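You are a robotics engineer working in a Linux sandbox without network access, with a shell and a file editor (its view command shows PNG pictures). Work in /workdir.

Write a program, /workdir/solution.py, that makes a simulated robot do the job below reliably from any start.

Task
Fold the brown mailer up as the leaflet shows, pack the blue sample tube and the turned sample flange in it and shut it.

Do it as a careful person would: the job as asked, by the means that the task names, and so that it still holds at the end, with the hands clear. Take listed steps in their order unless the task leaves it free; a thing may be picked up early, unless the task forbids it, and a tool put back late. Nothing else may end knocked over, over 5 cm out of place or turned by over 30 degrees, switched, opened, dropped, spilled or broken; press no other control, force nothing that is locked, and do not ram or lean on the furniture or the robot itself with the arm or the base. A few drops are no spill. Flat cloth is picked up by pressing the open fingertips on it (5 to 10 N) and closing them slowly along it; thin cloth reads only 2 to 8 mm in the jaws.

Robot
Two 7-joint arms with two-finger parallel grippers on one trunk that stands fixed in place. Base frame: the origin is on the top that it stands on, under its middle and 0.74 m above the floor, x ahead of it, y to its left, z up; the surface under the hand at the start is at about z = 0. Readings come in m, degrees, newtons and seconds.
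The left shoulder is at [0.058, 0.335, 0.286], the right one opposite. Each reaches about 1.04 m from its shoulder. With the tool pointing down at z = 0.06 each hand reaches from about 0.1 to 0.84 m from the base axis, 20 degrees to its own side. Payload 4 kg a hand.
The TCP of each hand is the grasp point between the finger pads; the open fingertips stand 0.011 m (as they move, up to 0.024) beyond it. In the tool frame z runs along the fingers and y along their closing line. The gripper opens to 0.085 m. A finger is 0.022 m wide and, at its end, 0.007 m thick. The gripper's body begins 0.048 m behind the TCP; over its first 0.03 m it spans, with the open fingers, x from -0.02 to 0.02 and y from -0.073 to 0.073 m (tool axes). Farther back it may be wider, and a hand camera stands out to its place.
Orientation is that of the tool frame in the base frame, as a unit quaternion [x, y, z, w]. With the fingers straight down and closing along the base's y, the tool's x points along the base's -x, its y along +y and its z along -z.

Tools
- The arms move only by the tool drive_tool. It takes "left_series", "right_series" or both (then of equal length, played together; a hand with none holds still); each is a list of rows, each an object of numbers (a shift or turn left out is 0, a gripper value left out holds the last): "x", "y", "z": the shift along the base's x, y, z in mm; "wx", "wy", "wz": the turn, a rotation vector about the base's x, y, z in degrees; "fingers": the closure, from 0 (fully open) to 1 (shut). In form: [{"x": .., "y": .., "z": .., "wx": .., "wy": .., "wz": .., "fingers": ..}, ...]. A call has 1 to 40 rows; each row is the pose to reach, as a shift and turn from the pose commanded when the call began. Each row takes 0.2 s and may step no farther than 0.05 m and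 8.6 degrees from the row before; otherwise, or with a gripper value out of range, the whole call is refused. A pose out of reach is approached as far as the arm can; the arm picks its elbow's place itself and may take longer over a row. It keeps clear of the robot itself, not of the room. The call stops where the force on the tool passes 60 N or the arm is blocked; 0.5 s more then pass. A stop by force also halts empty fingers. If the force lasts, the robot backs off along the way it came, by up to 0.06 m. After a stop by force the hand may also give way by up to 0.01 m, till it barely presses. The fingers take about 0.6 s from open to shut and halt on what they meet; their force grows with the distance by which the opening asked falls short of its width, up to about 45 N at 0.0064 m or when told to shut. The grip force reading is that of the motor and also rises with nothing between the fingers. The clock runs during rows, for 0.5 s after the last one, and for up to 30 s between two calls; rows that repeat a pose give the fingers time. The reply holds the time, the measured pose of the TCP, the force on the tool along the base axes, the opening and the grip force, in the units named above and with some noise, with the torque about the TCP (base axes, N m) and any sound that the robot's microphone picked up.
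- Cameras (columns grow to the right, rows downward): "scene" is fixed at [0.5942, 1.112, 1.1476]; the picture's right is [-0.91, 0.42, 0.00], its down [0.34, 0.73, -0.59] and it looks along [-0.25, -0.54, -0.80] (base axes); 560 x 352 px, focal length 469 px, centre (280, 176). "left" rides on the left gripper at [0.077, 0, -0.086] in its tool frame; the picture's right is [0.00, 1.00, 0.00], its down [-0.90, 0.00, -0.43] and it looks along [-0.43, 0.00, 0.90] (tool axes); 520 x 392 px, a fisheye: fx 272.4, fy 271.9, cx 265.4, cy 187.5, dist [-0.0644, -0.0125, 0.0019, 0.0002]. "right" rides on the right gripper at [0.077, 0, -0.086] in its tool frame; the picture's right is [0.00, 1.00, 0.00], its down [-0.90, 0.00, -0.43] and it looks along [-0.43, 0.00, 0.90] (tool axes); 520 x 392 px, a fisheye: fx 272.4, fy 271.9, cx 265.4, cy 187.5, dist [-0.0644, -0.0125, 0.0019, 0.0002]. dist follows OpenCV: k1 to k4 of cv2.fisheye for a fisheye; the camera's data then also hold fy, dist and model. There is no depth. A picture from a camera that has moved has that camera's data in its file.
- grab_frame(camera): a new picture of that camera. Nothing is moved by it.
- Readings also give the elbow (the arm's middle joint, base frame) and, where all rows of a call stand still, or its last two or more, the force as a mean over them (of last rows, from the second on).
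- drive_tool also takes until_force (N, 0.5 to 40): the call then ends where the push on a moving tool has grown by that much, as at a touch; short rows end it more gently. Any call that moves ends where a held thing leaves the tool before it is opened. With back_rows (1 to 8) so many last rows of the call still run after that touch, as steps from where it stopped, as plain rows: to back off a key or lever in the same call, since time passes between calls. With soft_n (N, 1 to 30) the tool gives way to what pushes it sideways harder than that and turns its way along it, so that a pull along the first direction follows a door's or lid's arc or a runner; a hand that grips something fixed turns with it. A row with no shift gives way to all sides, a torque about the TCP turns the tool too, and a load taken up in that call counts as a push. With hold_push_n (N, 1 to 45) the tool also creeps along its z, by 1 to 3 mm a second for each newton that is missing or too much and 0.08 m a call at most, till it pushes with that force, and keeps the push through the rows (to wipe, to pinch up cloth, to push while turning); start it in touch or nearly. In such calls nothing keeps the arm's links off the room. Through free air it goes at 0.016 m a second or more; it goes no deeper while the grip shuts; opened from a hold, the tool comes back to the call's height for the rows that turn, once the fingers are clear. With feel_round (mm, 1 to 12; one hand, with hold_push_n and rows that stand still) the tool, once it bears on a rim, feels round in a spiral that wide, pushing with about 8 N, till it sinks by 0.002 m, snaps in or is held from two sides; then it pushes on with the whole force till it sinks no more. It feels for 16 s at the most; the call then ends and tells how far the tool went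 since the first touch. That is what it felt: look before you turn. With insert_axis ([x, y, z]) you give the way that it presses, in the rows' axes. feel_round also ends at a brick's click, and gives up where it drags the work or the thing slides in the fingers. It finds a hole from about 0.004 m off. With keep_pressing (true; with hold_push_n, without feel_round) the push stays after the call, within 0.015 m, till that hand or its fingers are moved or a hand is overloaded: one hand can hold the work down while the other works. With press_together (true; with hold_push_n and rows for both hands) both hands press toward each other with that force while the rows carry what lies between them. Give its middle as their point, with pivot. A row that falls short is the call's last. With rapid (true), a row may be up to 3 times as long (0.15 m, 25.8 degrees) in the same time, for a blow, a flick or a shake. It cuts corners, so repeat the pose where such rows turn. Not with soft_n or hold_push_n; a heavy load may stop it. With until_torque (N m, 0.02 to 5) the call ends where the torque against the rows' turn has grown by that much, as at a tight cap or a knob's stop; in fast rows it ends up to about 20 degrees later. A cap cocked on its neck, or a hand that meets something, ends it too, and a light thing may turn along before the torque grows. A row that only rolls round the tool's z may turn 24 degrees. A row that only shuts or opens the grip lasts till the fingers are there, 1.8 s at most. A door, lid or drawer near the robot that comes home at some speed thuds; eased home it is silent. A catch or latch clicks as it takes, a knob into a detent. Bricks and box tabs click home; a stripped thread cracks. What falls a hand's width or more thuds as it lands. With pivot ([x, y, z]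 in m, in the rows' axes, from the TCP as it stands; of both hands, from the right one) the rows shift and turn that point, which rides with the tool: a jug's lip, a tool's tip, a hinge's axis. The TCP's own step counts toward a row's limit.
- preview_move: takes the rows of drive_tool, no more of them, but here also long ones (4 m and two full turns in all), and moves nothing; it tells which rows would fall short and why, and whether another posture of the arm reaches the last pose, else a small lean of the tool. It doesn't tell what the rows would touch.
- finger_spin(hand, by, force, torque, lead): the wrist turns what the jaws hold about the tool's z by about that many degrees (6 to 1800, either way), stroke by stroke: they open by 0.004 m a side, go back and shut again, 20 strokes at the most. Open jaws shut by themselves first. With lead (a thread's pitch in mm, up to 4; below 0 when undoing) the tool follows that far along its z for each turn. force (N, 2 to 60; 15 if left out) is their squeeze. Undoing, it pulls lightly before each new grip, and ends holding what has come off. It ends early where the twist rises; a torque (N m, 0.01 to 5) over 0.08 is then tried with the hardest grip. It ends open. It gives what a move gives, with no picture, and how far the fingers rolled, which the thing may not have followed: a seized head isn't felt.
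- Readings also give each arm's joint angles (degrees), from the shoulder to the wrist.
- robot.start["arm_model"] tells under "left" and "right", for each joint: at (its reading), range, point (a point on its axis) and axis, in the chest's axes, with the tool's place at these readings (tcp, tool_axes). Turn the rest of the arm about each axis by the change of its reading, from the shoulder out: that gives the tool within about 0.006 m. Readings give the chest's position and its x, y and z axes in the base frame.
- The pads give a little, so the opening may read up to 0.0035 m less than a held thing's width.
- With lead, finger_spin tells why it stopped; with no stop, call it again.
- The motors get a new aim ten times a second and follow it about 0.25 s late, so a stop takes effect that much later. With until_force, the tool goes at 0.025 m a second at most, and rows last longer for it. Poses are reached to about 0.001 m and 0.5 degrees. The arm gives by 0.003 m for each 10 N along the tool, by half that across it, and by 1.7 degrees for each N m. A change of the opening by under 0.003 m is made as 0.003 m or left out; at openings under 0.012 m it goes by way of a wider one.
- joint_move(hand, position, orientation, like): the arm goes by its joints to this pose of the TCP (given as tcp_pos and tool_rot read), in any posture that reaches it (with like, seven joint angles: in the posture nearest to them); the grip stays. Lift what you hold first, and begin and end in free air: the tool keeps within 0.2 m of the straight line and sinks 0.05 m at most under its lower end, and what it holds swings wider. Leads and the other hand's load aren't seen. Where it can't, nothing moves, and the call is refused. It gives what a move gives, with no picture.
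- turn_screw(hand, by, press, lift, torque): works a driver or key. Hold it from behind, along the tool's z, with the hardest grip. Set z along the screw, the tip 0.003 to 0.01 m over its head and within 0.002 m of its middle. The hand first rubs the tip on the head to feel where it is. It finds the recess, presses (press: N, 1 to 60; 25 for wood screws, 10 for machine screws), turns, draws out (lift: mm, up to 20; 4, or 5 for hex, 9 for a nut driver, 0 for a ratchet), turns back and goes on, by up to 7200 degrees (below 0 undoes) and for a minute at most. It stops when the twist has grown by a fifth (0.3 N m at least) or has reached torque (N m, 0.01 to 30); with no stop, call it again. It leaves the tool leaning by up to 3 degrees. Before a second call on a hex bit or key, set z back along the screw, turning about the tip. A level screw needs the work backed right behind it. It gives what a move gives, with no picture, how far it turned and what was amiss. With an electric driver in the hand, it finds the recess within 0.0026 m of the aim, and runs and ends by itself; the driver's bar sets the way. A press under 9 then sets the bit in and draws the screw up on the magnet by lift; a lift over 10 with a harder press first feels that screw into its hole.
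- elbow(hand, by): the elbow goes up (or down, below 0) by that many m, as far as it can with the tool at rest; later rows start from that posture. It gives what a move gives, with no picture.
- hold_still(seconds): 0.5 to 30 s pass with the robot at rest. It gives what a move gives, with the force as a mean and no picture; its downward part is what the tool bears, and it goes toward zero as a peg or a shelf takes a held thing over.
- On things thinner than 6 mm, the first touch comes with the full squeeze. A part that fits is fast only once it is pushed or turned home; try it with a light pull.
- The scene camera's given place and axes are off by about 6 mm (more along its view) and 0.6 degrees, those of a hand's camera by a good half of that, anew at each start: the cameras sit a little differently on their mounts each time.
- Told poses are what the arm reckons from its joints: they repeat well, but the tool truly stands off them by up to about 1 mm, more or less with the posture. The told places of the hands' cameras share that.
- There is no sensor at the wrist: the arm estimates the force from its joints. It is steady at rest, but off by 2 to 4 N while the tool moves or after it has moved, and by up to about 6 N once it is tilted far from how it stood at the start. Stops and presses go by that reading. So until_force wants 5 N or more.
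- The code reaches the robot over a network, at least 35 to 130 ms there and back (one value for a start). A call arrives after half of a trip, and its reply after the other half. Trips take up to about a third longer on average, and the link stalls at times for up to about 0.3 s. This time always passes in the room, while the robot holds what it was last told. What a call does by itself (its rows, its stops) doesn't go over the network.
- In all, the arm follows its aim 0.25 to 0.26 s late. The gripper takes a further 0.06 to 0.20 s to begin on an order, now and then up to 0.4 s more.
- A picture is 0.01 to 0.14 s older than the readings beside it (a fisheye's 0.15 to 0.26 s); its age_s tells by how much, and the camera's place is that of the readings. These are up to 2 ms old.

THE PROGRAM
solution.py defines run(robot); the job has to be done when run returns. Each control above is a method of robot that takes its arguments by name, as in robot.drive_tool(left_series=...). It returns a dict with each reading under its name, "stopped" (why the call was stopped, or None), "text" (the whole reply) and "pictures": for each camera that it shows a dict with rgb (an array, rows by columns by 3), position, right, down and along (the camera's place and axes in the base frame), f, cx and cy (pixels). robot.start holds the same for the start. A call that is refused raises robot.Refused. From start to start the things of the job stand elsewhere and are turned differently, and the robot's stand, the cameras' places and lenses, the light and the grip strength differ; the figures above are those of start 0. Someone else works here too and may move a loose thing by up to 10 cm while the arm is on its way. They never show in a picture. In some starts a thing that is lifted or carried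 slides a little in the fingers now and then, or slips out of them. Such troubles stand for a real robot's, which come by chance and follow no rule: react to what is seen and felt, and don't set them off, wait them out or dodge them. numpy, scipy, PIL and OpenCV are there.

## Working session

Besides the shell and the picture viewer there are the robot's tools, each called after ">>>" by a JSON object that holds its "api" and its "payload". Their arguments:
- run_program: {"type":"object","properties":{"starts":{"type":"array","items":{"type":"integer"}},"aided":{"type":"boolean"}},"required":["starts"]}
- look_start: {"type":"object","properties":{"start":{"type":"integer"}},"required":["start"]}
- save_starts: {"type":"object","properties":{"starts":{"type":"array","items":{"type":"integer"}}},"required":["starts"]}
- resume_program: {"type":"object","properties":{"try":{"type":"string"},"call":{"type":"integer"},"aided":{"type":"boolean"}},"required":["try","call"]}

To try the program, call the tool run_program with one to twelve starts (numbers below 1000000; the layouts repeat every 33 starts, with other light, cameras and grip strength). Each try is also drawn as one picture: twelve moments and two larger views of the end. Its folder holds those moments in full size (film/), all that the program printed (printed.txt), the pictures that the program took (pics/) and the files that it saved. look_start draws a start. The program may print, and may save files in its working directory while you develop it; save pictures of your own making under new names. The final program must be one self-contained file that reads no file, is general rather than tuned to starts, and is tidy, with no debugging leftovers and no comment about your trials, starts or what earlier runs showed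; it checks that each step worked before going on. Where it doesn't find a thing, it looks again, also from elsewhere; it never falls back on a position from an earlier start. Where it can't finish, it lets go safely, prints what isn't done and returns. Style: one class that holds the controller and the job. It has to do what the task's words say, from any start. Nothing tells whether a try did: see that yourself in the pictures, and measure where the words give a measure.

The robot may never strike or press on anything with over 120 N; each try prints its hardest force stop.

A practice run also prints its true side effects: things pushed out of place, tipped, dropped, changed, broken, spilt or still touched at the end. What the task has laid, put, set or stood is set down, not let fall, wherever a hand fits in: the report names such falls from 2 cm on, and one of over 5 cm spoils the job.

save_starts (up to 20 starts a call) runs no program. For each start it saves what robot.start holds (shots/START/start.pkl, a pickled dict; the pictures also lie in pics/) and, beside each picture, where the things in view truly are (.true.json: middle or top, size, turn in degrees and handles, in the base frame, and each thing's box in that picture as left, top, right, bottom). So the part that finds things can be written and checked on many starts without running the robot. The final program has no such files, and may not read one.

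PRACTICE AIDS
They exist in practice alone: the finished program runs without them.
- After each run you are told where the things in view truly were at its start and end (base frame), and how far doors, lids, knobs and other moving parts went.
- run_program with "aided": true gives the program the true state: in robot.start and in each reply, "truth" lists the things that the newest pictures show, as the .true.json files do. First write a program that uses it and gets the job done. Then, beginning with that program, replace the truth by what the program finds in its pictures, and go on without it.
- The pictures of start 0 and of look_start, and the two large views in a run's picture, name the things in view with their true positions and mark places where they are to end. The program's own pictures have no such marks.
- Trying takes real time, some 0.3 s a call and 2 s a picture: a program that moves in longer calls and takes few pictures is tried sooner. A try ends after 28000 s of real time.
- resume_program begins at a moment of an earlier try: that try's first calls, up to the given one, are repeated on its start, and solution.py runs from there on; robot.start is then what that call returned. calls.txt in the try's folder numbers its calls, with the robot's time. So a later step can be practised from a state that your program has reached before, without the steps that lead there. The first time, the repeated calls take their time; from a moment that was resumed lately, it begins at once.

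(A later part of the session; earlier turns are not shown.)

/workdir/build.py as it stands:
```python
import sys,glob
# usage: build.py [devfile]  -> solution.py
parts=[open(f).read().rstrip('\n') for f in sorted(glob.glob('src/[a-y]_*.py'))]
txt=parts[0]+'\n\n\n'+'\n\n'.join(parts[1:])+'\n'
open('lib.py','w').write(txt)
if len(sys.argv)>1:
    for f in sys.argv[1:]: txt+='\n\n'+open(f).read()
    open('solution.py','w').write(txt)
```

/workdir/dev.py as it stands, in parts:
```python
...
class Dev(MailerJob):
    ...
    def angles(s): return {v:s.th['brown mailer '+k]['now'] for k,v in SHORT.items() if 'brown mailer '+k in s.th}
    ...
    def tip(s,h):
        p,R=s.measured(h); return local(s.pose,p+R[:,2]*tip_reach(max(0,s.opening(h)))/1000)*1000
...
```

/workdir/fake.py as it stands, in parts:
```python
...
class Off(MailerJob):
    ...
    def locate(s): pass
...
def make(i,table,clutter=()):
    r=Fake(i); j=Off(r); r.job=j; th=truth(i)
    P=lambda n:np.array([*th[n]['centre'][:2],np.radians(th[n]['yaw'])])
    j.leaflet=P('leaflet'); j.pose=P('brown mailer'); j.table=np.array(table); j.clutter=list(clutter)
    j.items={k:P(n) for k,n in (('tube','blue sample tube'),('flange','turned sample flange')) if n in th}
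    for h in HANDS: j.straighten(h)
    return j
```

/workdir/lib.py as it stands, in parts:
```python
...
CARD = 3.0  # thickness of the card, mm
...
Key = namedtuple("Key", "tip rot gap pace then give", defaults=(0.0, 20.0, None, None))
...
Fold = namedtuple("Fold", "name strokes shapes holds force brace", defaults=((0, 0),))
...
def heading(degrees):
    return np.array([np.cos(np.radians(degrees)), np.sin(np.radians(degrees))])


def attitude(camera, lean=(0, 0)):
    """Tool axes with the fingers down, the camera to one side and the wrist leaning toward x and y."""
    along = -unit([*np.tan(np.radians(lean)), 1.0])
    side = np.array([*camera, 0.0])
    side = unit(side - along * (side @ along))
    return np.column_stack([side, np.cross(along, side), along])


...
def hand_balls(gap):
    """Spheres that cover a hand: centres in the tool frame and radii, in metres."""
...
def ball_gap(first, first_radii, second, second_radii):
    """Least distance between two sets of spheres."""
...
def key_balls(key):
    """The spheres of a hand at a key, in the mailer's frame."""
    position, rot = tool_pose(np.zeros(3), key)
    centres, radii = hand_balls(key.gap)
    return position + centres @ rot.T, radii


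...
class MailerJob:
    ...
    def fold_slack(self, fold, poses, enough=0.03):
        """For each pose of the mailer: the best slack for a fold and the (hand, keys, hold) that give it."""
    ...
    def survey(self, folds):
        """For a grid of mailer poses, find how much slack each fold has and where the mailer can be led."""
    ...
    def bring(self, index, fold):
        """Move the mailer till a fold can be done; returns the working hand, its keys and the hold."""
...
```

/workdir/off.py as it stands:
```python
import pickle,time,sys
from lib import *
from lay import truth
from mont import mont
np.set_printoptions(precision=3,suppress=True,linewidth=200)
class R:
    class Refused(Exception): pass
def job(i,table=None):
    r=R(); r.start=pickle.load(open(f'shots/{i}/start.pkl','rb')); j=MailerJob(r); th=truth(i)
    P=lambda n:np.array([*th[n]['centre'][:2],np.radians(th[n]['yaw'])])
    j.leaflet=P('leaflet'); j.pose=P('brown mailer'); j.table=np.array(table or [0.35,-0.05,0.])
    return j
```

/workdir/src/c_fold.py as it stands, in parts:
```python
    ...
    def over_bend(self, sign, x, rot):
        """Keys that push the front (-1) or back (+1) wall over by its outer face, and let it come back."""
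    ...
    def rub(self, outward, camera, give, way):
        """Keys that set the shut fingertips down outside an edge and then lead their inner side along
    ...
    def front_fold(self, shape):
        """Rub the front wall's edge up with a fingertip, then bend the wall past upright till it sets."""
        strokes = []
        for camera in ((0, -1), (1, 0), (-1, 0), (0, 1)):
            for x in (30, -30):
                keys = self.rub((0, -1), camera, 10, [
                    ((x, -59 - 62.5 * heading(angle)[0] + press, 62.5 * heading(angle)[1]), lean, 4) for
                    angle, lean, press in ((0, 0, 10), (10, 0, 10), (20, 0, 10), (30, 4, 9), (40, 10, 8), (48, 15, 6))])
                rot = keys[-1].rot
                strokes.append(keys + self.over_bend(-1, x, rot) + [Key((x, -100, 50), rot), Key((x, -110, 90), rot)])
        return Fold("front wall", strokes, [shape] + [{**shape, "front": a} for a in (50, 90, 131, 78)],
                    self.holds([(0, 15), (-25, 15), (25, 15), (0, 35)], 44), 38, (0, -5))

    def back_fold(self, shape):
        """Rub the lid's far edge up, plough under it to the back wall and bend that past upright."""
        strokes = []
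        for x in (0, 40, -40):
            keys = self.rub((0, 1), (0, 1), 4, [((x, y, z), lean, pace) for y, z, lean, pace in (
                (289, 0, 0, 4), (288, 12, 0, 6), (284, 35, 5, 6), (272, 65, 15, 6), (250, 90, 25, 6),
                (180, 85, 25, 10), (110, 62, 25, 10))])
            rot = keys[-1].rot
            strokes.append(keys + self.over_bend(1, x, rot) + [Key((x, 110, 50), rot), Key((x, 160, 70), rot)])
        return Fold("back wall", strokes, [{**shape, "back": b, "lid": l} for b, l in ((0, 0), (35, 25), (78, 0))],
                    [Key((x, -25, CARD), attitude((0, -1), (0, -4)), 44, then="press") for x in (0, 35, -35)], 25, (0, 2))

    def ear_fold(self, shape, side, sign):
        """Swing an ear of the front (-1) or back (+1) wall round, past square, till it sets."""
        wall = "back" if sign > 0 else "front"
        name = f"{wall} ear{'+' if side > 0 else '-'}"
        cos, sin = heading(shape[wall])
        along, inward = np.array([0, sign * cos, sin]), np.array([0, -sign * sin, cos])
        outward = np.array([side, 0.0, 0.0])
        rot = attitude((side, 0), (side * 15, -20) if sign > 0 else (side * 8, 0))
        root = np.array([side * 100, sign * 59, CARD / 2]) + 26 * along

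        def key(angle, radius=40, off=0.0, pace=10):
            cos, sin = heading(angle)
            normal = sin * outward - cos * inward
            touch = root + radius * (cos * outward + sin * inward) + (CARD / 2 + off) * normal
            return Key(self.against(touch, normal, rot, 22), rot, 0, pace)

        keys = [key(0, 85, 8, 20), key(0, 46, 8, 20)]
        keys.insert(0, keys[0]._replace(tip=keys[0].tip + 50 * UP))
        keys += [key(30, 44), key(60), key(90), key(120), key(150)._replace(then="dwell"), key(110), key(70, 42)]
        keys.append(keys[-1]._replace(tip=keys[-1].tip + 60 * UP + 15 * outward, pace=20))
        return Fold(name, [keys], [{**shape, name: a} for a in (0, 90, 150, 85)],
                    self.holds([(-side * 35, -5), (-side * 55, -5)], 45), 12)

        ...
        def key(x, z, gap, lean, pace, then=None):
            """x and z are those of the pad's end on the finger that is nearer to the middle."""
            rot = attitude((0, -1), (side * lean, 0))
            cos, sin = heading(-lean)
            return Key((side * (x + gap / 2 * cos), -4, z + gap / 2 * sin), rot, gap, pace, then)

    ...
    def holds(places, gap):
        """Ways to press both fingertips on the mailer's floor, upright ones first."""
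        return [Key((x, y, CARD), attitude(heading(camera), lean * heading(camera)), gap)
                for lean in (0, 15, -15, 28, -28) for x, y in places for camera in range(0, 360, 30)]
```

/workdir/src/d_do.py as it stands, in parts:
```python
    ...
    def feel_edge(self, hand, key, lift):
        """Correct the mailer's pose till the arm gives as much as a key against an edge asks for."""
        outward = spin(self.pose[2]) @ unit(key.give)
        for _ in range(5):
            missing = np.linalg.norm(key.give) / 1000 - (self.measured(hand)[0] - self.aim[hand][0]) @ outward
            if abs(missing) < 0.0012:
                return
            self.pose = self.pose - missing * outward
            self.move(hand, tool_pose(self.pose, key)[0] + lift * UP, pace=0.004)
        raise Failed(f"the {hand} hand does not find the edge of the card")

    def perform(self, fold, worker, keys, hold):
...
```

>>> {"api": "resume_program", "payload": {"try": "020_start20", "call": 41, "aided": true}}

```text
start 20: the program ran to its end; ended at 152 s after 10 calls; force stops 0; side effects: mailer is still touched; mailer front is still touched; mailer back is still touched; picture: runs/021_start20/film.png
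truly, at the start (base frame, m): brown mailer middle [0.242, -0.069, 0.002], turned -166.0 degrees; blue sample tube middle [0.227, 0.211, 0.01], turned -104.0 degrees; brown mailer inside top [0.243, -0.073, 0.003], turned -166.0 degrees; turned sample flange middle [0.01, -0.205, 0.009], turned 124.0 degrees; brown mailer left front ear middle [0.342, 0.048, 0.002], turned to -0.0 degrees (shut 90.0, open 0.0); leaflet middle [0.579, -0.062, 0.133], turned -87.0 degrees; brown mailer left inner wall middle [0.439, -0.019, 0.002], turned to 0.0 degrees (shut 90.0, open 0.0); brown mailer left wall top middle [0.406, -0.027, 0.002], turned to 0.0 degrees (shut 90.0, open 0.0); brown mailer left outer wall middle [0.372, -0.036, 0.002], turned to -0.0 degrees (shut 90.0, open 0.0); brown mailer left lid wing middle [0.398, -0.215, 0.002], turned to 0.0 degrees (shut 90.0, open 0.0); brown mailer lid middle [0.286, -0.243, 0.002], turned to -0.0 degrees (shut 90.0, open 0.0); brown mailer tuck flap middle [0.307, -0.326, 0.002], turned to -0.0 degrees (shut 90.0, open 0.0); brown mailer front wall middle [0.219, 0.018, 0.002], turned to 0.0 degrees (shut 90.0, open 0.0); brown mailer left back ear middle [0.386, -0.125, 0.002], turned to 0.0 degrees (shut 90.0, open 0.0); brown mailer back wall middle [0.264, -0.157, 0.002], turned to -0.0 degrees (shut 90.0, open 0.0); brown mailer right lid wing middle [0.174, -0.272, 0.002], turned to 0.0 degrees (shut 90.0, open 0.0)
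truly, at the end (base frame, m): brown mailer middle [0.24, -0.05, 0.002], turned 146.0 degrees; blue sample tube middle [0.227, 0.211, 0.01], turned -104.0 degrees; brown mailer inside top [0.238, -0.053, 0.003], turned 146.0 degrees; turned sample flange middle [0.051, -0.65, 0.009], turned 79.0 degrees; brown mailer front wall middle [0.291, 0.025, 0.002], turned to 1.3 degrees (shut 90.0, open 0.0); brown mailer back wall middle [0.189, -0.125, 0.002], turned to 0.0 degrees (shut 90.0, open 0.0); brown mailer left front ear middle [0.395, -0.047, 0.002], turned to 0.0 degrees (shut 90.0, open 0.0); brown mailer right back ear middle [0.086, -0.052, 0.002], turned to 0.3 degrees (shut 90.0, open 0.0); brown mailer right outer wall middle [0.128, 0.026, 0.002], turned to 0.8 degrees (shut 90.0, open 0.0); brown mailer left back ear middle [0.294, -0.194, 0.002], turned to 0.5 degrees (shut 90.0, open 0.0); brown mailer left outer wall middle [0.352, -0.125, 0.002], turned to 0.7 degrees (shut 90.0, open 0.0); brown mailer lid middle [0.139, -0.198, 0.002], turned to 0.0 degrees (shut 90.0, open 0.0); brown mailer right front ear middle [0.186, 0.095, 0.002], turned to 0.0 degrees (shut 90.0, open 0.0); brown mailer right wall top middle [0.1, 0.046, 0.002], turned to -0.1 degrees (shut 90.0, open 0.0); brown mailer left wall top middle [0.381, -0.145, 0.002], turned to -0.1 degrees (shut 90.0, open 0.0); brown mailer right lid wing middle [0.043, -0.134, 0.002], turned to 0.2 degrees (shut 90.0, open 0.0)
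truly, parts that move: brown mailer left front ear turns from 90 (shut) to 0 (open) degrees: -0 at the start, -0 to -0 on the way, 0 at the end; brown mailer left inner wall turns from 90 (shut) to 0 (open) degrees: 0 at the start, 0 to 0 on the way, 0 at the end; brown mailer left wall top turns from 90 (shut) to 0 (open) degrees: 0 at the start, -0.1 to 0 on the way, -0.1 at the end; brown mailer left outer wall turns from 90 (shut) to 0 (open) degrees: -0 at the start, -0 to 0.8 on the way, 0.7 at the end; brown mailer left lid wing turns from 90 (shut) to 0 (open) degrees: 0 at the start, 0 to 0.3 on the way, 0.3 at the end; brown mailer lid turns from 90 (shut) to 0 (open) degrees: -0 at the start, -0 to -0 on the way, 0 at the end; brown mailer tuck flap turns from 90 (shut) to 0 (open) degrees: -0 at the start, -0 to -0 on the way, -0 at the end; brown mailer front wall turns from 90 (shut) to 0 (open) degrees: 0 at the start, 0 to 1.3 on the way, 1.3 at the end
2 t146 dev 6,-13,-10 Ld 0,0,0 Lr 0,0,0 lo 48.3 tip -31,-134,0 op0 F 0,-2,2 H 7,-1,33 [0.242 -0.044 0.002 147.0 t0] 
3 t147 dev 6,-22,-10 Ld -1,-1,0 Lr 0,0,0 lo 48.3 tip -31,-133,0 op0 F -1,-3,2 H 7,-1,33 [0.242 -0.044 0.002 147.0 t0] 
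4 t148 dev 6,-40,-9 Ld -1,-1,0 Lr 0,0,0 lo 48.3 tip -31,-133,0 op0 F -2,-6,1 H 7,-1,33 [0.242 -0.044 0.002 147.0 t0] 
5 t148 dev 6,-58,-6 Ld -1,0,0 Lr 0,0,0 lo 48.3 tip -31,-133,0 op0 F -2,-10,0 H 7,-1,33 [0.242 -0.044 0.002 146.0 t0] 
6 t149 dev 0,-75,-3 Ld -1,2,0 Lr 0,-1,-1 lo 48.3 tip -31,-133,1 op0 F -2,-12,1 H 7,-1,32 [0.242 -0.044 0.002 146.0 t0] 
7 t150 dev -8,-80,-3 Ld -2,13,-1 Lr 1,-1,-4 lo 48.3 tip -32,-131,1 op0 F -1,-12,0 H 7,1,33 [0.242 -0.046 0.002 146.0 t0] 
8 t151 dev -12,-84,7 Ld -5,19,-4 Lr 4,1,-4 lo 48.3 tip -33,-130,2 op0 F -2,-13,1 H 6,2,32 [0.241 -0.047 0.002 146.0 t0] 
9 t152 dev -13,-86,1 Ld -7,24,-7 Lr 5,2,-4 lo 48.9 tip -33,-128,1 op0 F -3,-12,0 H 7,1,30 [0.241 -0.048 0.002 146.0 t0] 
10 t152 dev -18,-92,8 Ld -9,32,-5 Lr 9,3,-5 lo 48.3 tip -33,-127,2 op0 F -3,-12,1 H 8,3,27 [0.240 -0.050 0.002 146.0 t0]
```

```bash
cd /workdir && cat > sub.py <<'E'
def sub(f,a,b,n=1):
    t=open(f).read(); assert t.count(a)>=1,(f,a); open(f,'w').write(t.replace(a,b) if n==0 else t.replace(a,b,n))
def cut(f,a,b,new):
    t=open(f).read(); i=t.index(a); k=t.index(b,i) if b else len(t); open(f,'w').write(t[:i]+new+t[k:])
E
python - <<'E'
from sub import *
sub('src/c_fold.py','''for lean in (0, 15, -15, 28, -28) for x, y in places for camera in range(0, 360, 30)]''','''for lean in (0, 15, -15, 28, -28) for x, y in places for camera in range(0, 360, 30)
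                if abs(y) + (gap / 2 + 7) * abs(heading(camera)[0]) + 11 * abs(heading(camera)[1]) < 52]''')
sub('src/c_fold.py','44), 38, (0, -5))','44), 40, (0, -6))')
sub('src/d_do.py','''            if abs(missing) < 0.0012:
                return''','''            if -0.0012 < missing < 0.0002 * np.linalg.norm(key.give):
                return''')
E
cat > x.py <<'E'
def run(robot):
    j=Dev(robot); j.setup(); j.trace=True; j.items['flange']=np.array([0.051,-0.65,0]); j.items['tube']=np.array([0.227,0.211,np.radians(-104)])
    folds=j.folds(); j.survey(folds)
    for k in (0,1):
        w,keys,hold=j.bring(k,folds[k]); print(j.ncall,folds[k].name,w,keys[0].tip,hold.tip,hold.rot[:,0],hold.rot[:,2])
        j.perform(folds[k],w,keys,hold); j.locate()
        if j.angles()['front']<50: return
E
python build.py dev.py x.py
```

```text
(no output)
```

>>> {"api": "resume_program", "payload": {"try": "019_start20", "call": 30, "aided": true}}

```text
start 20: the program ran to its end; ended at 254 s after 69 calls; force stops 0; side effects: none; picture: runs/022_start20/film.png
truly, at the start (base frame, m): brown mailer middle [0.242, -0.069, 0.002], turned -166.0 degrees; blue sample tube middle [0.227, 0.211, 0.01], turned -104.0 degrees; brown mailer inside top [0.243, -0.073, 0.003], turned -166.0 degrees; turned sample flange middle [0.01, -0.205, 0.009], turned 124.0 degrees; brown mailer left front ear middle [0.342, 0.048, 0.002], turned to -0.0 degrees (shut 90.0, open 0.0); leaflet middle [0.579, -0.062, 0.133], turned -87.0 degrees; brown mailer left inner wall middle [0.439, -0.019, 0.002], turned to 0.0 degrees (shut 90.0, open 0.0); brown mailer left wall top middle [0.406, -0.027, 0.002], turned to 0.0 degrees (shut 90.0, open 0.0); brown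 mailer left outer wall middle [0.372, -0.036, 0.002], turned to -0.0 degrees (shut 90.0, open 0.0); brown mailer left lid wing middle [0.398, -0.215, 0.002], turned to 0.0 degrees (shut 90.0, open 0.0); brown mailer lid middle [0.286, -0.243, 0.002], turned to -0.0 degrees (shut 90.0, open 0.0); brown mailer tuck flap middle [0.307, -0.326, 0.002], turned to -0.0 degrees (shut 90.0, open 0.0); brown mailer front wall middle [0.219, 0.018, 0.002], turned to 0.0 degrees (shut 90.0, open 0.0); brown mailer left back ear middle [0.386, -0.125, 0.002], turned to 0.0 degrees (shut 90.0, open 0.0); brown mailer back wall middle [0.264, -0.157, 0.002], turned to -0.0 degrees (shut 90.0, open 0.0); brown mailer right lid wing middle [0.174, -0.272, 0.002], turned to 0.0 degrees (shut 90.0, open 0.0)
truly, at the end (base frame, m): brown mailer middle [0.351, -0.323, 0.002], turned 160.0 degrees; blue sample tube middle [0.227, 0.211, 0.01], turned -104.0 degrees; brown mailer inside top [0.349, -0.327, 0.003], turned 160.0 degrees; turned sample flange middle [0.051, -0.65, 0.009], turned 79.0 degrees; brown mailer front wall middle [0.374, -0.259, 0.031], turned to 73.2 degrees (shut 90.0, open 0.0); brown mailer lid middle [0.291, -0.492, 0.006], turned to 4.5 degrees (shut 90.0, open 0.0); brown mailer left lid wing middle [0.399, -0.531, 0.006], turned to 0.1 degrees (shut 90.0, open 0.0); brown mailer tuck flap middle [0.263, -0.571, 0.018], turned to 11.9 degrees (shut 90.0, open 0.0); brown mailer back wall middle [0.32, -0.408, 0.002], turned to -0.0 degrees (shut 90.0, open 0.0); brown mailer right front ear middle [0.255, -0.217, 0.03], turned to 0.0 degrees (shut 90.0, open 0.0); brown mailer left back ear middle [0.44, -0.449, 0.002], turned to 0.2 degrees (shut 90.0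, open 0.0); brown mailer left front ear middle [0.492, -0.301, 0.03], turned to 0.0 degrees (shut 90.0, open 0.0); brown mailer right outer wall middle [0.224, -0.278, 0.002], turned to 0.0 degrees (shut 90.0, open 0.0); brown mailer left outer wall middle [0.478, -0.368, 0.002], turned to 0.1 degrees (shut 90.0, open 0.0); brown mailer right lid wing middle [0.182, -0.454, 0.006], turned to 0.1 degrees (shut 90.0, open 0.0); brown mailer right back ear middle [0.202, -0.364, 0.002], turned to 0.2 degrees (shut 90.0, open 0.0)
truly, parts that move: brown mailer left front ear turns from 90 (shut) to 0 (open) degrees: -0 at the start, -0 to -0 on the way, 0 at the end; brown mailer left inner wall turns from 90 (shut) to 0 (open) degrees: 0 at the start, 0 to 0 on the way, 0 at the end; brown mailer left wall top turns from 90 (shut) to 0 (open) degrees: 0 at the start, 0 to 0 on the way, 0 at the end; brown mailer left outer wall turns from 90 (shut) to 0 (open) degrees: -0 at the start, -0 to 0.2 on the way, 0.1 at the end; brown mailer left lid wing turns from 90 (shut) to 0 (open) degrees: 0 at the start, 0 to 0.1 on the way, 0.1 at the end; brown mailer lid turns from 90 (shut) to 0 (open) degrees: -0 at the start, -0 to 14.1 on the way, 4.5 at the end; brown mailer tuck flap turns from 90 (shut) to 0 (open) degrees: -0 at the start, -0 to 11.9 on the way, 11.9 at the end; brown mailer front wall turns from 90 (shut) to 0 (open) degrees: 0 at the start, 0 to 128.5 on the way, 73.2 at the end
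ip -31,-63,46 op0 F -1,-1,0 H 7,4,31 [0.242 -0.045 0.002 146.0 t0] f=99
21 t166 k12[-30,-100,50] tip -31,-99,50 op0 F 0,1,0 H 7,4,31 [0.242 -0.045 0.002 146.0 t0] f=73
22 t167 k13[-30,-110,90] tip -30,-110,90 op0 F 1,0,-1 H 7,4,31 [0.242 -0.045 0.002 146.0 t0] f=73
   !! 168.3 stopped in row 4 (left hand): the held thing left the tool; the commanded pose is now the measured one
24 locate: off [0. 0.] -1.0 [0.242 -0.044 0.002 146.0 t0] f=73
24 locate: off [0. 0.] 0.0 [0.242 -0.044 0.002 146.0 t0] f=73
24 t169 lead [array([ 0.35 , -0.32 ,  2.793])]
35 locate: off [ 0. -1.] 0.0 [0.350 -0.321 0.002 160.0 t0] f=73
35 back wall right [-40. 320.  30.] (0, -25, 3.0) [ 0.    -0.998 -0.07 ] [-0.     0.07  -0.998]
51 t225 k1[-40,320,-2] tip -40,320,0 op0 F -1,1,7 H 5,-6,22 [0.350 -0.323 0.002 160.0 t0] f=73
52 t227 k2[-40,300,0] tip -41,306,0 op0 F 1,12,0 H 5,-6,22 [0.350 -0.323 0.002 160.0 t0] f=73
53 t228 k3[-40,300,0] tip -41,304,0 op0 F -1,8,0 H 5,-6,22 [0.350 -0.323 0.002 160.0 t0] f=73
54 t229 k4[-40,299,12] tip -41,304,12 op0 F 0,10,0 H 5,-6,22 [0.350 -0.323 0.002 160.0 t0] f=73 lid=2
55 t230 k5[-40,295,34] tip -41,301,34 op0 F 0,10,1 H 5,-6,22 [0.351 -0.323 0.002 160.0 t0] f=73 b=4 lid=6
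56 t232 k6[-40,283,62] tip -42,291,65 op0 F -2,14,2 H 5,-6,22 [0.351 -0.322 0.002 160.0 t0] f=73 b=5 lid=14 tuck=8
57 t234 k7[-40,260,85] tip -40,260,85 op0 F 0,1,1 H 5,-6,22 [0.351 -0.322 0.002 160.0 t0] f=73 lid=4 tuck=12
58 t236 k8[-40,190,80] tip -41,190,80 op0 F -1,3,2 H 5,-6,22 [0.351 -0.322 0.002 160.0 t0] f=73 lid=4 tuck=12
59 t238 k9[-40,120,57] tip -40,120,57 op0 F -1,2,1 H 5,-6,22 [0.351 -0.322 0.002 160.0 t0] f=73 lid=4 tuck=12
60 t240 k10[-40,70,44] tip -40,71,45 op0 F -1,2,1 H 5,-6,22 [0.351 -0.323 0.002 160.0 t0] f=73 lid=4 tuck=12
61 t241 k11[-40,54,42] tip -40,54,43 op0 F -2,3,0 H 5,-6,22 [0.351 -0.323 0.002 160.0 t0] f=73 lid=4 tuck=12
62 t242 k12[-40,39,34] tip -40,39,33 op0 F -1,3,1 H 5,-6,22 [0.351 -0.323 0.002 160.0 t0] f=73 lid=4 tuck=12
64 t248 k13[-40,62,44] tip -40,63,44 op0 F -1,0,-1 H 5,-6,22 [0.351 -0.323 0.002 160.0 t0] f=73 lid=4 tuck=12
65 t249 k14[-40,110,50] tip -41,110,50 op0 F -1,0,1 H 5,-5,22 [0.351 -0.323 0.002 160.0 t0] f=73 lid=4 tuck=12
66 t250 k15[-40,160,70] tip -40,161,70 op0 F -1,1,0 H 5,-5,22 [0.351 -0.323 0.002 160.0 t0] f=73 lid=4 tuck=12
   !! 251.1 stopped in row 3 (left hand): the held thing left the tool; the commanded pose is now the measured one
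69 locate: off [ 2. -0.] 0.0 [0.351 -0.323 0.002 160.0 t0] f=73 lid=4 tuck=12
```

```bash
cd /workdir && head -18 runs/022_start20/printed.txt | cut -c1-200; grep -n "" runs/022_start20/log.txt | sed -n 88,175p | grep -v '\[0\.[0-9]* -0' | cut -c1-60 | grep -E "drive|elbow|joint" | tr '\n' ';'
```

```text
0 locate: off [0. 0.] 0.0 [0.242 -0.044 0.002 147.0 t0] 
0 front wall right [ -30.  -142.5   30. ] (0, 15, 3.0) [ 0.484  0.837 -0.257] [-0.127 -0.223 -0.966]
9 t148 k1[-30,-142,-2] tip -31,-142,0 op0 F -1,2,5 H 7,2,30 [0.242 -0.044 0.002 147.0 t0] 
10 t150 k2[-30,-122,0] tip -31,-132,2 op0 F 0,-12,-1 H 6,3,31 [0.242 -0.045 0.002 146.0 t0] f=2
11 t151 k3[-30,-122,10] tip -32,-131,12 op0 F -2,-12,-1 H 7,4,31 [0.242 -0.045 0.002 146.0 t0] f=12
12 t152 k4[-30,-119,21] tip -32,-127,24 op0 F -1,-12,0 H 7,4,31 [0.242 -0.045 0.002 146.0 t0] f=22
13 t153 k5[-30,-115,30] tip -32,-123,33 op0 F -1,-11,0 H 7,4,31 [0.242 -0.045 0.002 146.0 t0] f=32
14 t155 k6[-30,-110,38] tip -31,-116,41 op0 F -1,-9,2 H 7,4,31 [0.242 -0.045 0.002 146.0 t0] f=43
15 t156 k7[-30,-105,43] tip -31,-110,45 op0 F 0,-7,3 H 7,4,31 [0.242 -0.045 0.002 146.0 t0] f=50
16 t157 k8[-30,-71,46] tip -31,-74,47 op0 F 0,-4,0 H 7,4,31 [0.242 -0.045 0.002 146.0 t0] f=85
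17 t158 k9[-30,-55,44] tip -31,-56,45 op0 F -1,-5,0 H 7,4,31 [0.242 -0.045 0.002 146.0 t0] f=106
18 t159 k10[-30,-39,35] tip -30,-41,36 op0 F -1,-3,1 H 7,4,31 [0.242 -0.045 0.002 146.0 t0] f=128
20 t165 k11[-30,-63,46] tip -31,-63,46 op0 F -1,-1,0 H 7,4,31 [0.242 -0.045 0.002 146.0 t0] f=99
21 t166 k12[-30,-100,50] tip -31,-99,50 op0 F 0,1,0 H 7,4,31 [0.242 -0.045 0.002 146.0 t0] f=73
22 t167 k13[-30,-110,90] tip -30,-110,90 op0 F 1,0,-1 H 7,4,31 [0.242 -0.045 0.002 146.0 t0] f=73
   !! 168.3 stopped in row 4 (left hand): the held thing left the tool; the commanded pose is now the measured one
24 locate: off [0. 0.] -1.0 [0.242 -0.044 0.002 146.0 t0] f=73
24 locate: off [0. 0.] 0.0 [0.242 -0.044 0.002 146.0 t0] f=73
88:29 elbow t182.6 [] stop=None;92:30 drive_tool t183.4 [('right_series', 1)] stop=None;95:31 drive_tool t185.0 [('right_series', 5)] stop=None;98:32 drive_tool t187.0 [('right_series', 5)] stop=None;101:33 drive_tool t191.0 [('right_series', 17)] stop=None;104:34 drive_tool t192.0 [('right_series', 2)] stop=None;107:35 drive_tool t193.3 [('right_series', 4)] stop=None;110:36 drive_tool t197.1 [('right_series', 14)] stop=None;113:37 drive_tool t201.9 [('left_series', 16)] stop=None;116:38 elbow t203.0 [] stop=None;120:39 drive_tool t207.3 [('left_series', 15)] stop=None;123:40 elbow t209.1 [] stop=None;127:41 drive_tool t210.1 [('left_series', 2)] stop=None;130:42 drive_tool t211.5 [('left_series', 4)] stop=None;133:43 drive_tool t212.3 [('left_series', 1)] stop=None;136:44 drive_tool t213.0 [('left_series', 1)] stop=None;139:45 drive_tool t214.3 [('left_series', 1)] stop=None;142:46 drive_tool t215.1 [('left_series', 1)] stop=None;145:47 drive_tool t217.9 [('right_series', 11)] stop=None;148:48 elbow t219.2 [] stop=None;152:49 drive_tool t222.0 [('right_series',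 11)] stop=None;155:50 elbow t223.8 [] stop=None;159:51 drive_tool t225.2 [('right_series', 4)] stop=None;162:52 drive_tool t226.9 [('right_series', 6)] stop=None;165:53 drive_tool t227.7 [('right_series', 1)] stop=None;168:54 drive_tool t228.9 [('right_series', 3)] stop=None;171:55 drive_tool t230.3 [('right_series', 4)] stop=None;174:56 drive_tool t231.8 [('right_series', 5)] stop=None;
```

```bash
cd /workdir && python - <<'E'
from sub import *
cut('src/c_fold.py','    def back_fold','    def ear_fold','''    def back_fold(self, shape):
        """Rub the lid's far edge up till it stays up a little, plough under it to the back wall and bend
        that past upright."""
        strokes = []
        for x in (0, 40, -40):
            keys = self.rub((0, 1), (0, 1), 5, [((x, y, z), lean, pace) for y, z, lean, pace in (
                (288, 0, 0, 4), (287, 12, 0, 6), (283, 35, 4, 6), (272, 60, 10, 6), (255, 66, 10, 6),
                (305, 62, 10, 20), (308, 5, 10, 20), (284, 6, 12, 8), (272, 30, 22, 8), (250, 62, 30, 8),
                (215, 80, 30, 10), (170, 75, 28, 10), (110, 55, 25, 10))])
            rot = keys[-1].rot
            strokes.append(keys + self.over_bend(1, x, rot) + [Key((x, 110, 50), rot), Key((x, 160, 70), rot)])
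        return Fold("back wall", strokes, [{**shape, "back": b, "lid": l} for b, l in ((0, 0), (35, 25), (78, 0))],
                    [Key((x, -25, CARD), attitude((0, -1), (0, -4)), 44, then="press") for x in (0, 35, -35)], 25, (0, 2))

''')
E
cat > x.py <<'E'
def run(robot):
    j=Dev(robot); j.setup(); j.trace=True; j.items['flange']=np.array([0.051,-0.65,0]); j.items['tube']=np.array([0.227,0.211,np.radians(-104)])
    folds=j.folds()
    for k in (1,):
        j.shape=folds[k].shapes[0]
        w,keys,hold=j.fold_slack(folds[k],j.pose[None])[1][0]; print(j.ncall,folds[k].name,w,keys[0].tip,hold.tip,hold.rot[:,0],hold.rot[:,2])
        j.perform(folds[k],w,keys,hold); j.locate()
E
python build.py dev.py x.py; python - <<'E'
import sys; sys.path.insert(0,'/workdir')
from fake import *
j=make(20,(0.35,-0.05,0.)); f=j.front_fold({}); b=j.back_fold(f.shapes[-1]); print(j.fold_slack(b,np.array([[0.35,-0.321,np.radians(160)]]))[0])
E
```

```text
[0.031]
```

>>> {"api": "resume_program", "payload": {"try": "022_start20", "call": 65, "aided": true}}

```text
start 20: the program crashed; ended at 240 s after 29 calls; force stops 1, the hardest at 60 N; side effects: mailer is still touched; mailer flap is still touched; picture: runs/023_start20/film.png
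truly, at the start (base frame, m): brown mailer middle [0.242, -0.069, 0.002], turned -166.0 degrees; blue sample tube middle [0.227, 0.211, 0.01], turned -104.0 degrees; brown mailer inside top [0.243, -0.073, 0.003], turned -166.0 degrees; turned sample flange middle [0.01, -0.205, 0.009], turned 124.0 degrees; brown mailer left front ear middle [0.342, 0.048, 0.002], turned to -0.0 degrees (shut 90.0, open 0.0); leaflet middle [0.579, -0.062, 0.133], turned -87.0 degrees; brown mailer left inner wall middle [0.439, -0.019, 0.002], turned to 0.0 degrees (shut 90.0, open 0.0); brown mailer left wall top middle [0.406, -0.027, 0.002], turned to 0.0 degrees (shut 90.0, open 0.0); brown mailer left outer wall middle [0.372, -0.036, 0.002], turned to -0.0 degrees (shut 90.0, open 0.0); brown mailer left lid wing middle [0.398, -0.215, 0.002], turned to 0.0 degrees (shut 90.0, open 0.0); brown mailer lid middle [0.286, -0.243, 0.002], turned to -0.0 degrees (shut 90.0, open 0.0); brown mailer tuck flap middle [0.307, -0.326, 0.002], turned to -0.0 degrees (shut 90.0, open 0.0); brown mailer front wall middle [0.219, 0.018, 0.002], turned to 0.0 degrees (shut 90.0, open 0.0); brown mailer left back ear middle [0.386, -0.125, 0.002], turned to 0.0 degrees (shut 90.0, open 0.0); brown mailer back wall middle [0.264, -0.157, 0.002], turned to -0.0 degrees (shut 90.0, open 0.0); brown mailer right lid wing middle [0.174, -0.272, 0.002], turned to 0.0 degrees (shut 90.0, open 0.0)
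truly, at the end (base frame, m): brown mailer middle [0.363, -0.283, 0.002], turned 161.0 degrees; blue sample tube middle [0.227, 0.211, 0.01], turned -104.0 degrees; turned sample flange middle [0.051, -0.65, 0.009], turned 79.0 degrees; brown mailer tuck flap middle [0.287, -0.509, 0.088], turned to 19.8 degrees (shut 90.0, open 0.0); brown mailer front wall middle [0.385, -0.219, 0.032], turned to 73.6 degrees (shut 90.0, open 0.0); brown mailer back wall middle [0.334, -0.369, 0.005], turned to 5.9 degrees (shut 90.0, open 0.0); brown mailer lid middle [0.308, -0.446, 0.037], turned to 24.5 degrees (shut 90.0, open 0.0); brown mailer left outer wall middle [0.491, -0.327, 0.002], turned to 0.3 degrees (shut 90.0, open 0.0); brown mailer left lid wing middle [0.418, -0.483, 0.037], turned to 0.1 degrees (shut 90.0, open 0.0); brown mailer right outer wall middle [0.235, -0.24, 0.002], turned to 0.3 degrees (shut 90.0, open 0.0); brown mailer left front ear middle [0.503, -0.262, 0.031], turned to 6.5 degrees (shut 90.0, open 0.0); brown mailer left back ear middle [0.454, -0.408, 0.005], turned to 1.0 degrees (shut 90.0, open 0.0); brown mailer right front ear middle [0.265, -0.179, 0.03], turned to 0.0 degrees (shut 90.0, open 0.0); brown mailer right back ear middle [0.215, -0.327, 0.005], turned to 1.2 degrees (shut 90.0, open 0.0); brown mailer right wall top middle [0.202, -0.229, 0.002], turned to -0.2 degrees (shut 90.0, open 0.0); brown mailer right lid wing middle [0.199, -0.409, 0.037], turned to 0.1 degrees (shut 90.0, open 0.0)
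truly, parts that move: brown mailer left front ear turns from 90 (shut) to 0 (open) degrees: -0 at the start, -0 to 6.5 on the way, 6.5 at the end; brown mailer left inner wall turns from 90 (shut) to 0 (open) degrees: 0 at the start, 0 to 0 on the way, 0 at the end; brown mailer left wall top turns from 90 (shut) to 0 (open) degrees: 0 at the start, 0 to 0 on the way, 0 at the end; brown mailer left outer wall turns from 90 (shut) to 0 (open) degrees: -0 at the start, -0 to 0.3 on the way, 0.3 at the end; brown mailer left lid wing turns from 90 (shut) to 0 (open) degrees: 0 at the start, 0 to 0.1 on the way, 0.1 at the end; brown mailer lid turns from 90 (shut) to 0 (open) degrees: -0 at the start, -0 to 35.4 on the way, 24.5 at the end; brown mailer tuck flap turns from 90 (shut) to 0 (open) degrees: -0 at the start, -0 to 28.3 on the way, 19.8 at the end; brown mailer front wall turns from 90 (shut) to 0 (open) degrees: 0 at the start, 0 to 128.5 on the way, 73.6 at the end
.    -0.998 -0.07 ] [-0.     0.07  -0.998]
16 t222 k1[-40,319,-2] tip -41,319,0 op0 F 1,1,6 H 6,-7,24 [0.350 -0.322 0.002 160.0 t0] f=73
17 t224 k2[-40,299,-1] tip -41,306,0 op0 F 2,13,2 H 5,-7,24 [0.350 -0.322 0.002 160.0 t0] f=73
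18 t225 k3[-40,299,-1] tip -41,304,0 op0 F 1,10,2 H 5,-7,24 [0.350 -0.322 0.002 160.0 t0] f=73
19 t226 k4[-40,298,11] tip -41,304,12 op0 F -1,10,-1 H 5,-7,24 [0.350 -0.322 0.002 160.0 t0] f=73 lid=2
20 t227 k5[-40,294,34] tip -42,301,35 op0 F -2,11,0 H 5,-7,24 [0.350 -0.322 0.002 160.0 t0] f=73 b=4 lid=6
21 t229 k6[-40,283,57] tip -42,293,61 op0 F -1,15,3 H 5,-7,25 [0.350 -0.322 0.002 160.0 t0] f=73 b=4 lid=13 tuck=9
22 t230 k7[-40,266,63] tip -41,266,63 op0 F 0,1,0 H 5,-8,25 [0.351 -0.321 0.002 160.0 t0] f=73 tuck=14
23 t232 k8[-40,316,59] tip -41,317,59 op0 F -1,1,0 H 5,-8,24 [0.351 -0.321 0.002 160.0 t0] f=73 tuck=14
24 t233 k9[-40,319,2] tip -40,320,2 op0 F -2,3,1 H 5,-8,25 [0.351 -0.321 0.002 160.0 t0] f=73 tuck=14
25 t234 k10[-40,295,3] tip -40,298,4 op0 F 0,5,0 H 5,-8,25 [0.351 -0.321 0.002 160.0 t0] f=73 tuck=16
26 t235 k11[-40,282,25] tip -41,286,26 op0 F 0,7,1 H 5,-8,25 [0.351 -0.322 0.002 160.0 t0] f=73 lid=7 tuck=28
27 t237 k12[-40,260,56] tip -40,261,57 op0 F -1,4,-1 H 5,-7,25 [0.351 -0.322 0.002 160.0 t0] f=73 b=9 lid=12 tuck=23
28 t238 k13[-40,225,74] tip -41,233,78 op0 F 1,16,8 H 5,-7,24 [0.351 -0.321 0.002 161.0 t0] f=73 lid=35 tuck=25
   !! 239.5 stops so far: 1, the hardest at 60 N | stopped in row 5 (left hand): the force on the tool passed its limit at 60 N (the readings are from after the stop); the commanded pose is now the measured one
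29 t240 k14[-40,180,69] tip -46,213,79 op0 F -2,2,0 H 3,1,2 [0.363 -0.283 0.002 161.0 t0] f=74 b=6 lid=25 tuck=20 fe-=6
Traceback (most recent call last):
  File "solution.py", line 1322, in run
    j.perform(folds[k],w,keys,hold); j.locate()
    ~~~~~~~~~^^^^^^^^^^^^^^^^^^^^^^
  File "solution.py", line 750, in perform
    self.stroke(worker, keys[1:])
    ~~~~~~~~~~~^^^^^^^^^^^^^^^^^^
  File "solution.py", line 1296, in _stroke
    try: MailerJob.stroke(s,hand,keys)
         ~~~~~~~~~~~~~~~~^^^^^^^^^^^^^
  File "solution.py", line 723, in stroke
    raise Failed(f"the {hand} hand was stopped in a fold")
<run_path>.Failed: the right hand was stopped in a fold
```

```bash
cd /workdir && python - <<'E'
from sub import *
sub('src/c_fold.py','''(272, 30, 22, 8), (250, 62, 30, 8),
                (215, 80, 30, 10), (170, 75, 28, 10), (110, 55, 25, 10))])''','''(273, 36, 22, 8), (258, 72, 30, 8),
                (235, 113, 30, 10), (200, 150, 30, 12), (150, 178, 30, 12), (95, 185, 30, 12),
                (68, 130, 30, 12), (62, 85, 28, 12))])''')
sub('src/c_fold.py','(305, 62, 10, 20), (308, 5, 10, 20)','(305, 62, 10, 20), (308, 6, 10, 20)')
E
python build.py dev.py x.py; python - <<'E'
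import sys; sys.path.insert(0,'/workdir')
from fake import *
j=make(20,(0.35,-0.05,0.)); f=j.front_fold({}); b=j.back_fold(f.shapes[-1]); print(j.fold_slack(b,np.array([[0.35,-0.321,np.radians(160)]]))[0])
for k in b.strokes[0]: print(k.tip.round(), round(ball_gap(key_balls(k)[0],hand_balls(0)[1],key_balls(b.holds[0])[0],hand_balls(0)[1]),3))
E
```

```text
[0.031]
[  0. 319.  30.] 0.256
[  0. 319.   0.] 0.255
[  0. 299.   0.] 0.235
[  0. 298.  12.] 0.234
[  0. 294.  34.] 0.255
[  0. 283.  58.] 0.258
[  0. 266.  64.] 0.242
[  0. 316.  60.] 0.291
[  0. 319.   4.] 0.294
[  0. 295.   4.] 0.274
[  0. 283.  32.] 0.278
[  0. 268.  66.] 0.259
[  0. 245. 108.] 0.232
[  0. 210. 144.] 0.196
[  0. 160. 172.] 0.147
[  0. 105. 180.] 0.092
[  0.  78. 124.] 0.064
[ 0. 72. 80.] 0.063
[ 0. 70. 44.] 0.071
[ 0. 54. 42.] 0.056
[ 0. 38. 34.] 0.044
[ 0. 62. 44.] 0.063Traceback (most recent call last):
  File "<stdin>", line 4, in <module>
AttributeError: 'tuple' object has no attribute 'round'. Did you mean: 'count'?
```

>>> {"api": "resume_program", "payload": {"try": "022_start20", "call": 65, "aided": true}}

```text
start 20: the program crashed; ended at 251 s after 36 calls; force stops 1, the hardest at 60 N; side effects: mailer is still touched; mailer lid is still touched; mailer flap is still touched; picture: runs/024_start20/film.png
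truly, at the start (base frame, m): brown mailer middle [0.242, -0.069, 0.002], turned -166.0 degrees; blue sample tube middle [0.227, 0.211, 0.01], turned -104.0 degrees; brown mailer inside top [0.243, -0.073, 0.003], turned -166.0 degrees; turned sample flange middle [0.01, -0.205, 0.009], turned 124.0 degrees; brown mailer left front ear middle [0.342, 0.048, 0.002], turned to -0.0 degrees (shut 90.0, open 0.0); leaflet middle [0.579, -0.062, 0.133], turned -87.0 degrees; brown mailer left inner wall middle [0.439, -0.019, 0.002], turned to 0.0 degrees (shut 90.0, open 0.0); brown mailer left wall top middle [0.406, -0.027, 0.002], turned to 0.0 degrees (shut 90.0, open 0.0); brown mailer left outer wall middle [0.372, -0.036, 0.002], turned to -0.0 degrees (shut 90.0, open 0.0); brown mailer left lid wing middle [0.398, -0.215, 0.002], turned to 0.0 degrees (shut 90.0, open 0.0); brown mailer lid middle [0.286, -0.243, 0.002], turned to -0.0 degrees (shut 90.0, open 0.0); brown mailer tuck flap middle [0.307, -0.326, 0.002], turned to -0.0 degrees (shut 90.0, open 0.0); brown mailer front wall middle [0.219, 0.018, 0.002], turned to 0.0 degrees (shut 90.0, open 0.0); brown mailer left back ear middle [0.386, -0.125, 0.002], turned to 0.0 degrees (shut 90.0, open 0.0); brown mailer back wall middle [0.264, -0.157, 0.002], turned to -0.0 degrees (shut 90.0, open 0.0); brown mailer right lid wing middle [0.174, -0.272, 0.002], turned to 0.0 degrees (shut 90.0, open 0.0)
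truly, at the end (base frame, m): brown mailer middle [0.355, -0.316, 0.002], turned 162.0 degrees; blue sample tube middle [0.227, 0.211, 0.01], turned -104.0 degrees; brown mailer inside top [0.354, -0.319, 0.003], turned 162.0 degrees; turned sample flange middle [0.051, -0.65, 0.009], turned 79.0 degrees; brown mailer lid middle [0.332, -0.386, 0.044], turned to 136.6 degrees (shut 90.0, open 0.0); brown mailer front wall middle [0.376, -0.251, 0.031], turned to 72.8 degrees (shut 90.0, open 0.0); brown mailer back wall middle [0.327, -0.402, 0.006], turned to 8.6 degrees (shut 90.0, open 0.0); brown mailer tuck flap middle [0.347, -0.342, 0.104], turned to -56.0 degrees (shut 90.0, open 0.0); brown mailer left lid wing middle [0.442, -0.422, 0.046], turned to -5.4 degrees (shut 90.0, open 0.0); brown mailer left back ear middle [0.448, -0.439, 0.006], turned to 0.1 degrees (shut 90.0, open 0.0); brown mailer right front ear middle [0.256, -0.212, 0.03], turned to 0.0 degrees (shut 90.0, open 0.0); brown mailer right outer wall middle [0.226, -0.274, 0.002], turned to 0.7 degrees (shut 90.0, open 0.0); brown mailer right lid wing middle [0.222, -0.352, 0.046], turned to -5.5 degrees (shut 90.0, open 0.0); brown mailer right back ear middle [0.208, -0.362, 0.006], turned to 0.2 degrees (shut 90.0, open 0.0); brown mailer right wall top middle [0.193, -0.264, 0.002], turned to -0.1 degrees (shut 90.0, open 0.0); brown mailer left inner wall middle [0.549, -0.378, 0.002], turned to -0.2 degrees (shut 90.0, open 0.0)
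truly, parts that move: brown mailer left front ear turns from 90 (shut) to 0 (open) degrees: -0 at the start, -0 to -0 on the way, 0 at the end; brown mailer left inner wall turns from 90 (shut) to 0 (open) degrees: 0 at the start, -0.2 to 0 on the way, -0.2 at the end; brown mailer left wall top turns from 90 (shut) to 0 (open) degrees: 0 at the start, -0.2 to 0 on the way, -0.2 at the end; brown mailer left outer wall turns from 90 (shut) to 0 (open) degrees: -0 at the start, -0 to 0.8 on the way, 0.7 at the end; brown mailer left lid wing turns from 90 (shut) to 0 (open) degrees: 0 at the start, -5.4 to 0.1 on the way, -5.4 at the end; brown mailer lid turns from 90 (shut) to 0 (open) degrees: -0 at the start, -0 to 137.4 on the way, 136.6 at the end; brown mailer tuck flap turns from 90 (shut) to 0 (open) degrees: -0 at the start, -70.8 to 25.3 on the way, -56 at the end; brown mailer front wall turns from 90 (shut) to 0 (open) degrees: 0 at the start, 0 to 73.3 on the way, 72.8 at the end
k=14
24 t234 k9[-40,319,3] tip -40,319,3 op0 F -1,1,1 H 5,-8,21 [0.351 -0.322 0.002 160.0 t0] f=73 tuck=14
25 t235 k10[-40,295,3] tip -40,298,4 op0 F 0,5,1 H 5,-8,21 [0.351 -0.322 0.002 160.0 t0] f=73 tuck=15
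26 t237 k11[-40,283,31] tip -41,286,32 op0 F -2,7,-1 H 5,-8,21 [0.351 -0.322 0.002 161.0 t0] f=73 lid=8 tuck=25
27 t238 k12[-40,268,66] tip -41,269,66 op0 F -1,3,-2 H 5,-8,21 [0.351 -0.322 0.002 161.0 t0] f=73 b=9 lid=11 tuck=23
28 t240 k13[-40,245,107] tip -40,245,107 op0 F 0,3,-2 H 5,-8,21 [0.351 -0.322 0.002 161.0 t0] f=73 b=18 lid=16 tuck=24
29 t242 k14[-40,210,144] tip -41,210,145 op0 F -2,5,-1 H 5,-8,21 [0.351 -0.322 0.002 161.0 t0] f=73 b=30 lid=18 tuck=24
30 t243 k15[-40,160,172] tip -40,160,172 op0 F -2,4,1 H 5,-7,21 [0.351 -0.322 0.002 161.0 t0] f=73 b=48 lid=18 tuck=22
31 t245 k16[-40,105,179] tip -40,105,179 op0 F -1,3,1 H 5,-8,21 [0.351 -0.322 0.002 161.0 t0] f=73 b=67 lid=16 tuck=18
32 t246 k17[-40,78,124] tip -40,78,125 op0 F -1,2,3 H 5,-8,20 [0.351 -0.322 0.002 161.0 t0] f=73 b=23 lid=92 tuck=16
33 t248 k18[-40,72,79] tip -41,75,82 op0 F -2,8,10 H 5,-8,20 [0.351 -0.322 0.002 161.0 t0] f=73 b=31 lid=101 tuck=-11
34 t249 k19[-40,70,44] tip -41,75,47 op0 F 0,12,12 H 6,-9,20 [0.351 -0.322 0.002 161.0 t0] f=73 b=6 lid=136 tuck=-40
35 t250 k20[-40,54,41] tip -42,64,46 op0 F 2,21,14 H 4,-9,20 [0.352 -0.322 0.002 161.0 t0] f=73 b=16 lid=137 tuck=-71 w-=-4 w+=-4
   !! 251.1 stops so far: 1, the hardest at 60 N | stopped in row 2 (left hand): the force on the tool passed its limit at 60 N (the readings are from after the stop); the commanded pose is now the measured one
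36 t251 k21[-40,38,33] tip -43,63,47 op0 F 0,4,6 H 2,-4,2 [0.355 -0.316 0.002 162.0 t0] f=73 b=9 lid=137 tuck=-56 w-=-5 w+=-6
Traceback (most recent call last):
  File "solution.py", line 1323, in run
    j.perform(folds[k],w,keys,hold); j.locate()
    ~~~~~~~~~^^^^^^^^^^^^^^^^^^^^^^
  File "solution.py", line 751, in perform
    self.stroke(worker, keys[1:])
    ~~~~~~~~~~~^^^^^^^^^^^^^^^^^^
  File "solution.py", line 1297, in _stroke
    try: MailerJob.stroke(s,hand,keys)
         ~~~~~~~~~~~~~~~~^^^^^^^^^^^^^
  File "solution.py", line 724, in stroke
    raise Failed(f"the {hand} hand was stopped in a fold")
<run_path>.Failed: the right hand was stopped in a fold
```

```bash
cd /workdir && python - <<'E'
from sub import *
sub('src/c_fold.py','''(150, 178, 30, 12), (95, 185, 30, 12),
                (68, 130, 30, 12), (62, 85, 28, 12))])''','''(150, 178, 30, 14), (95, 187, 30, 14),
                (52, 191, 30, 14), (150, 178, 30, 25), (245, 135, 30, 25), (235, 60, 30, 25), (200, 14, 30, 20),
                (130, 25, 30, 12), (90, 36, 30, 10), (76, 45, 28, 10))])''')
E
python build.py dev.py x.py
```

```text
(no output)
```

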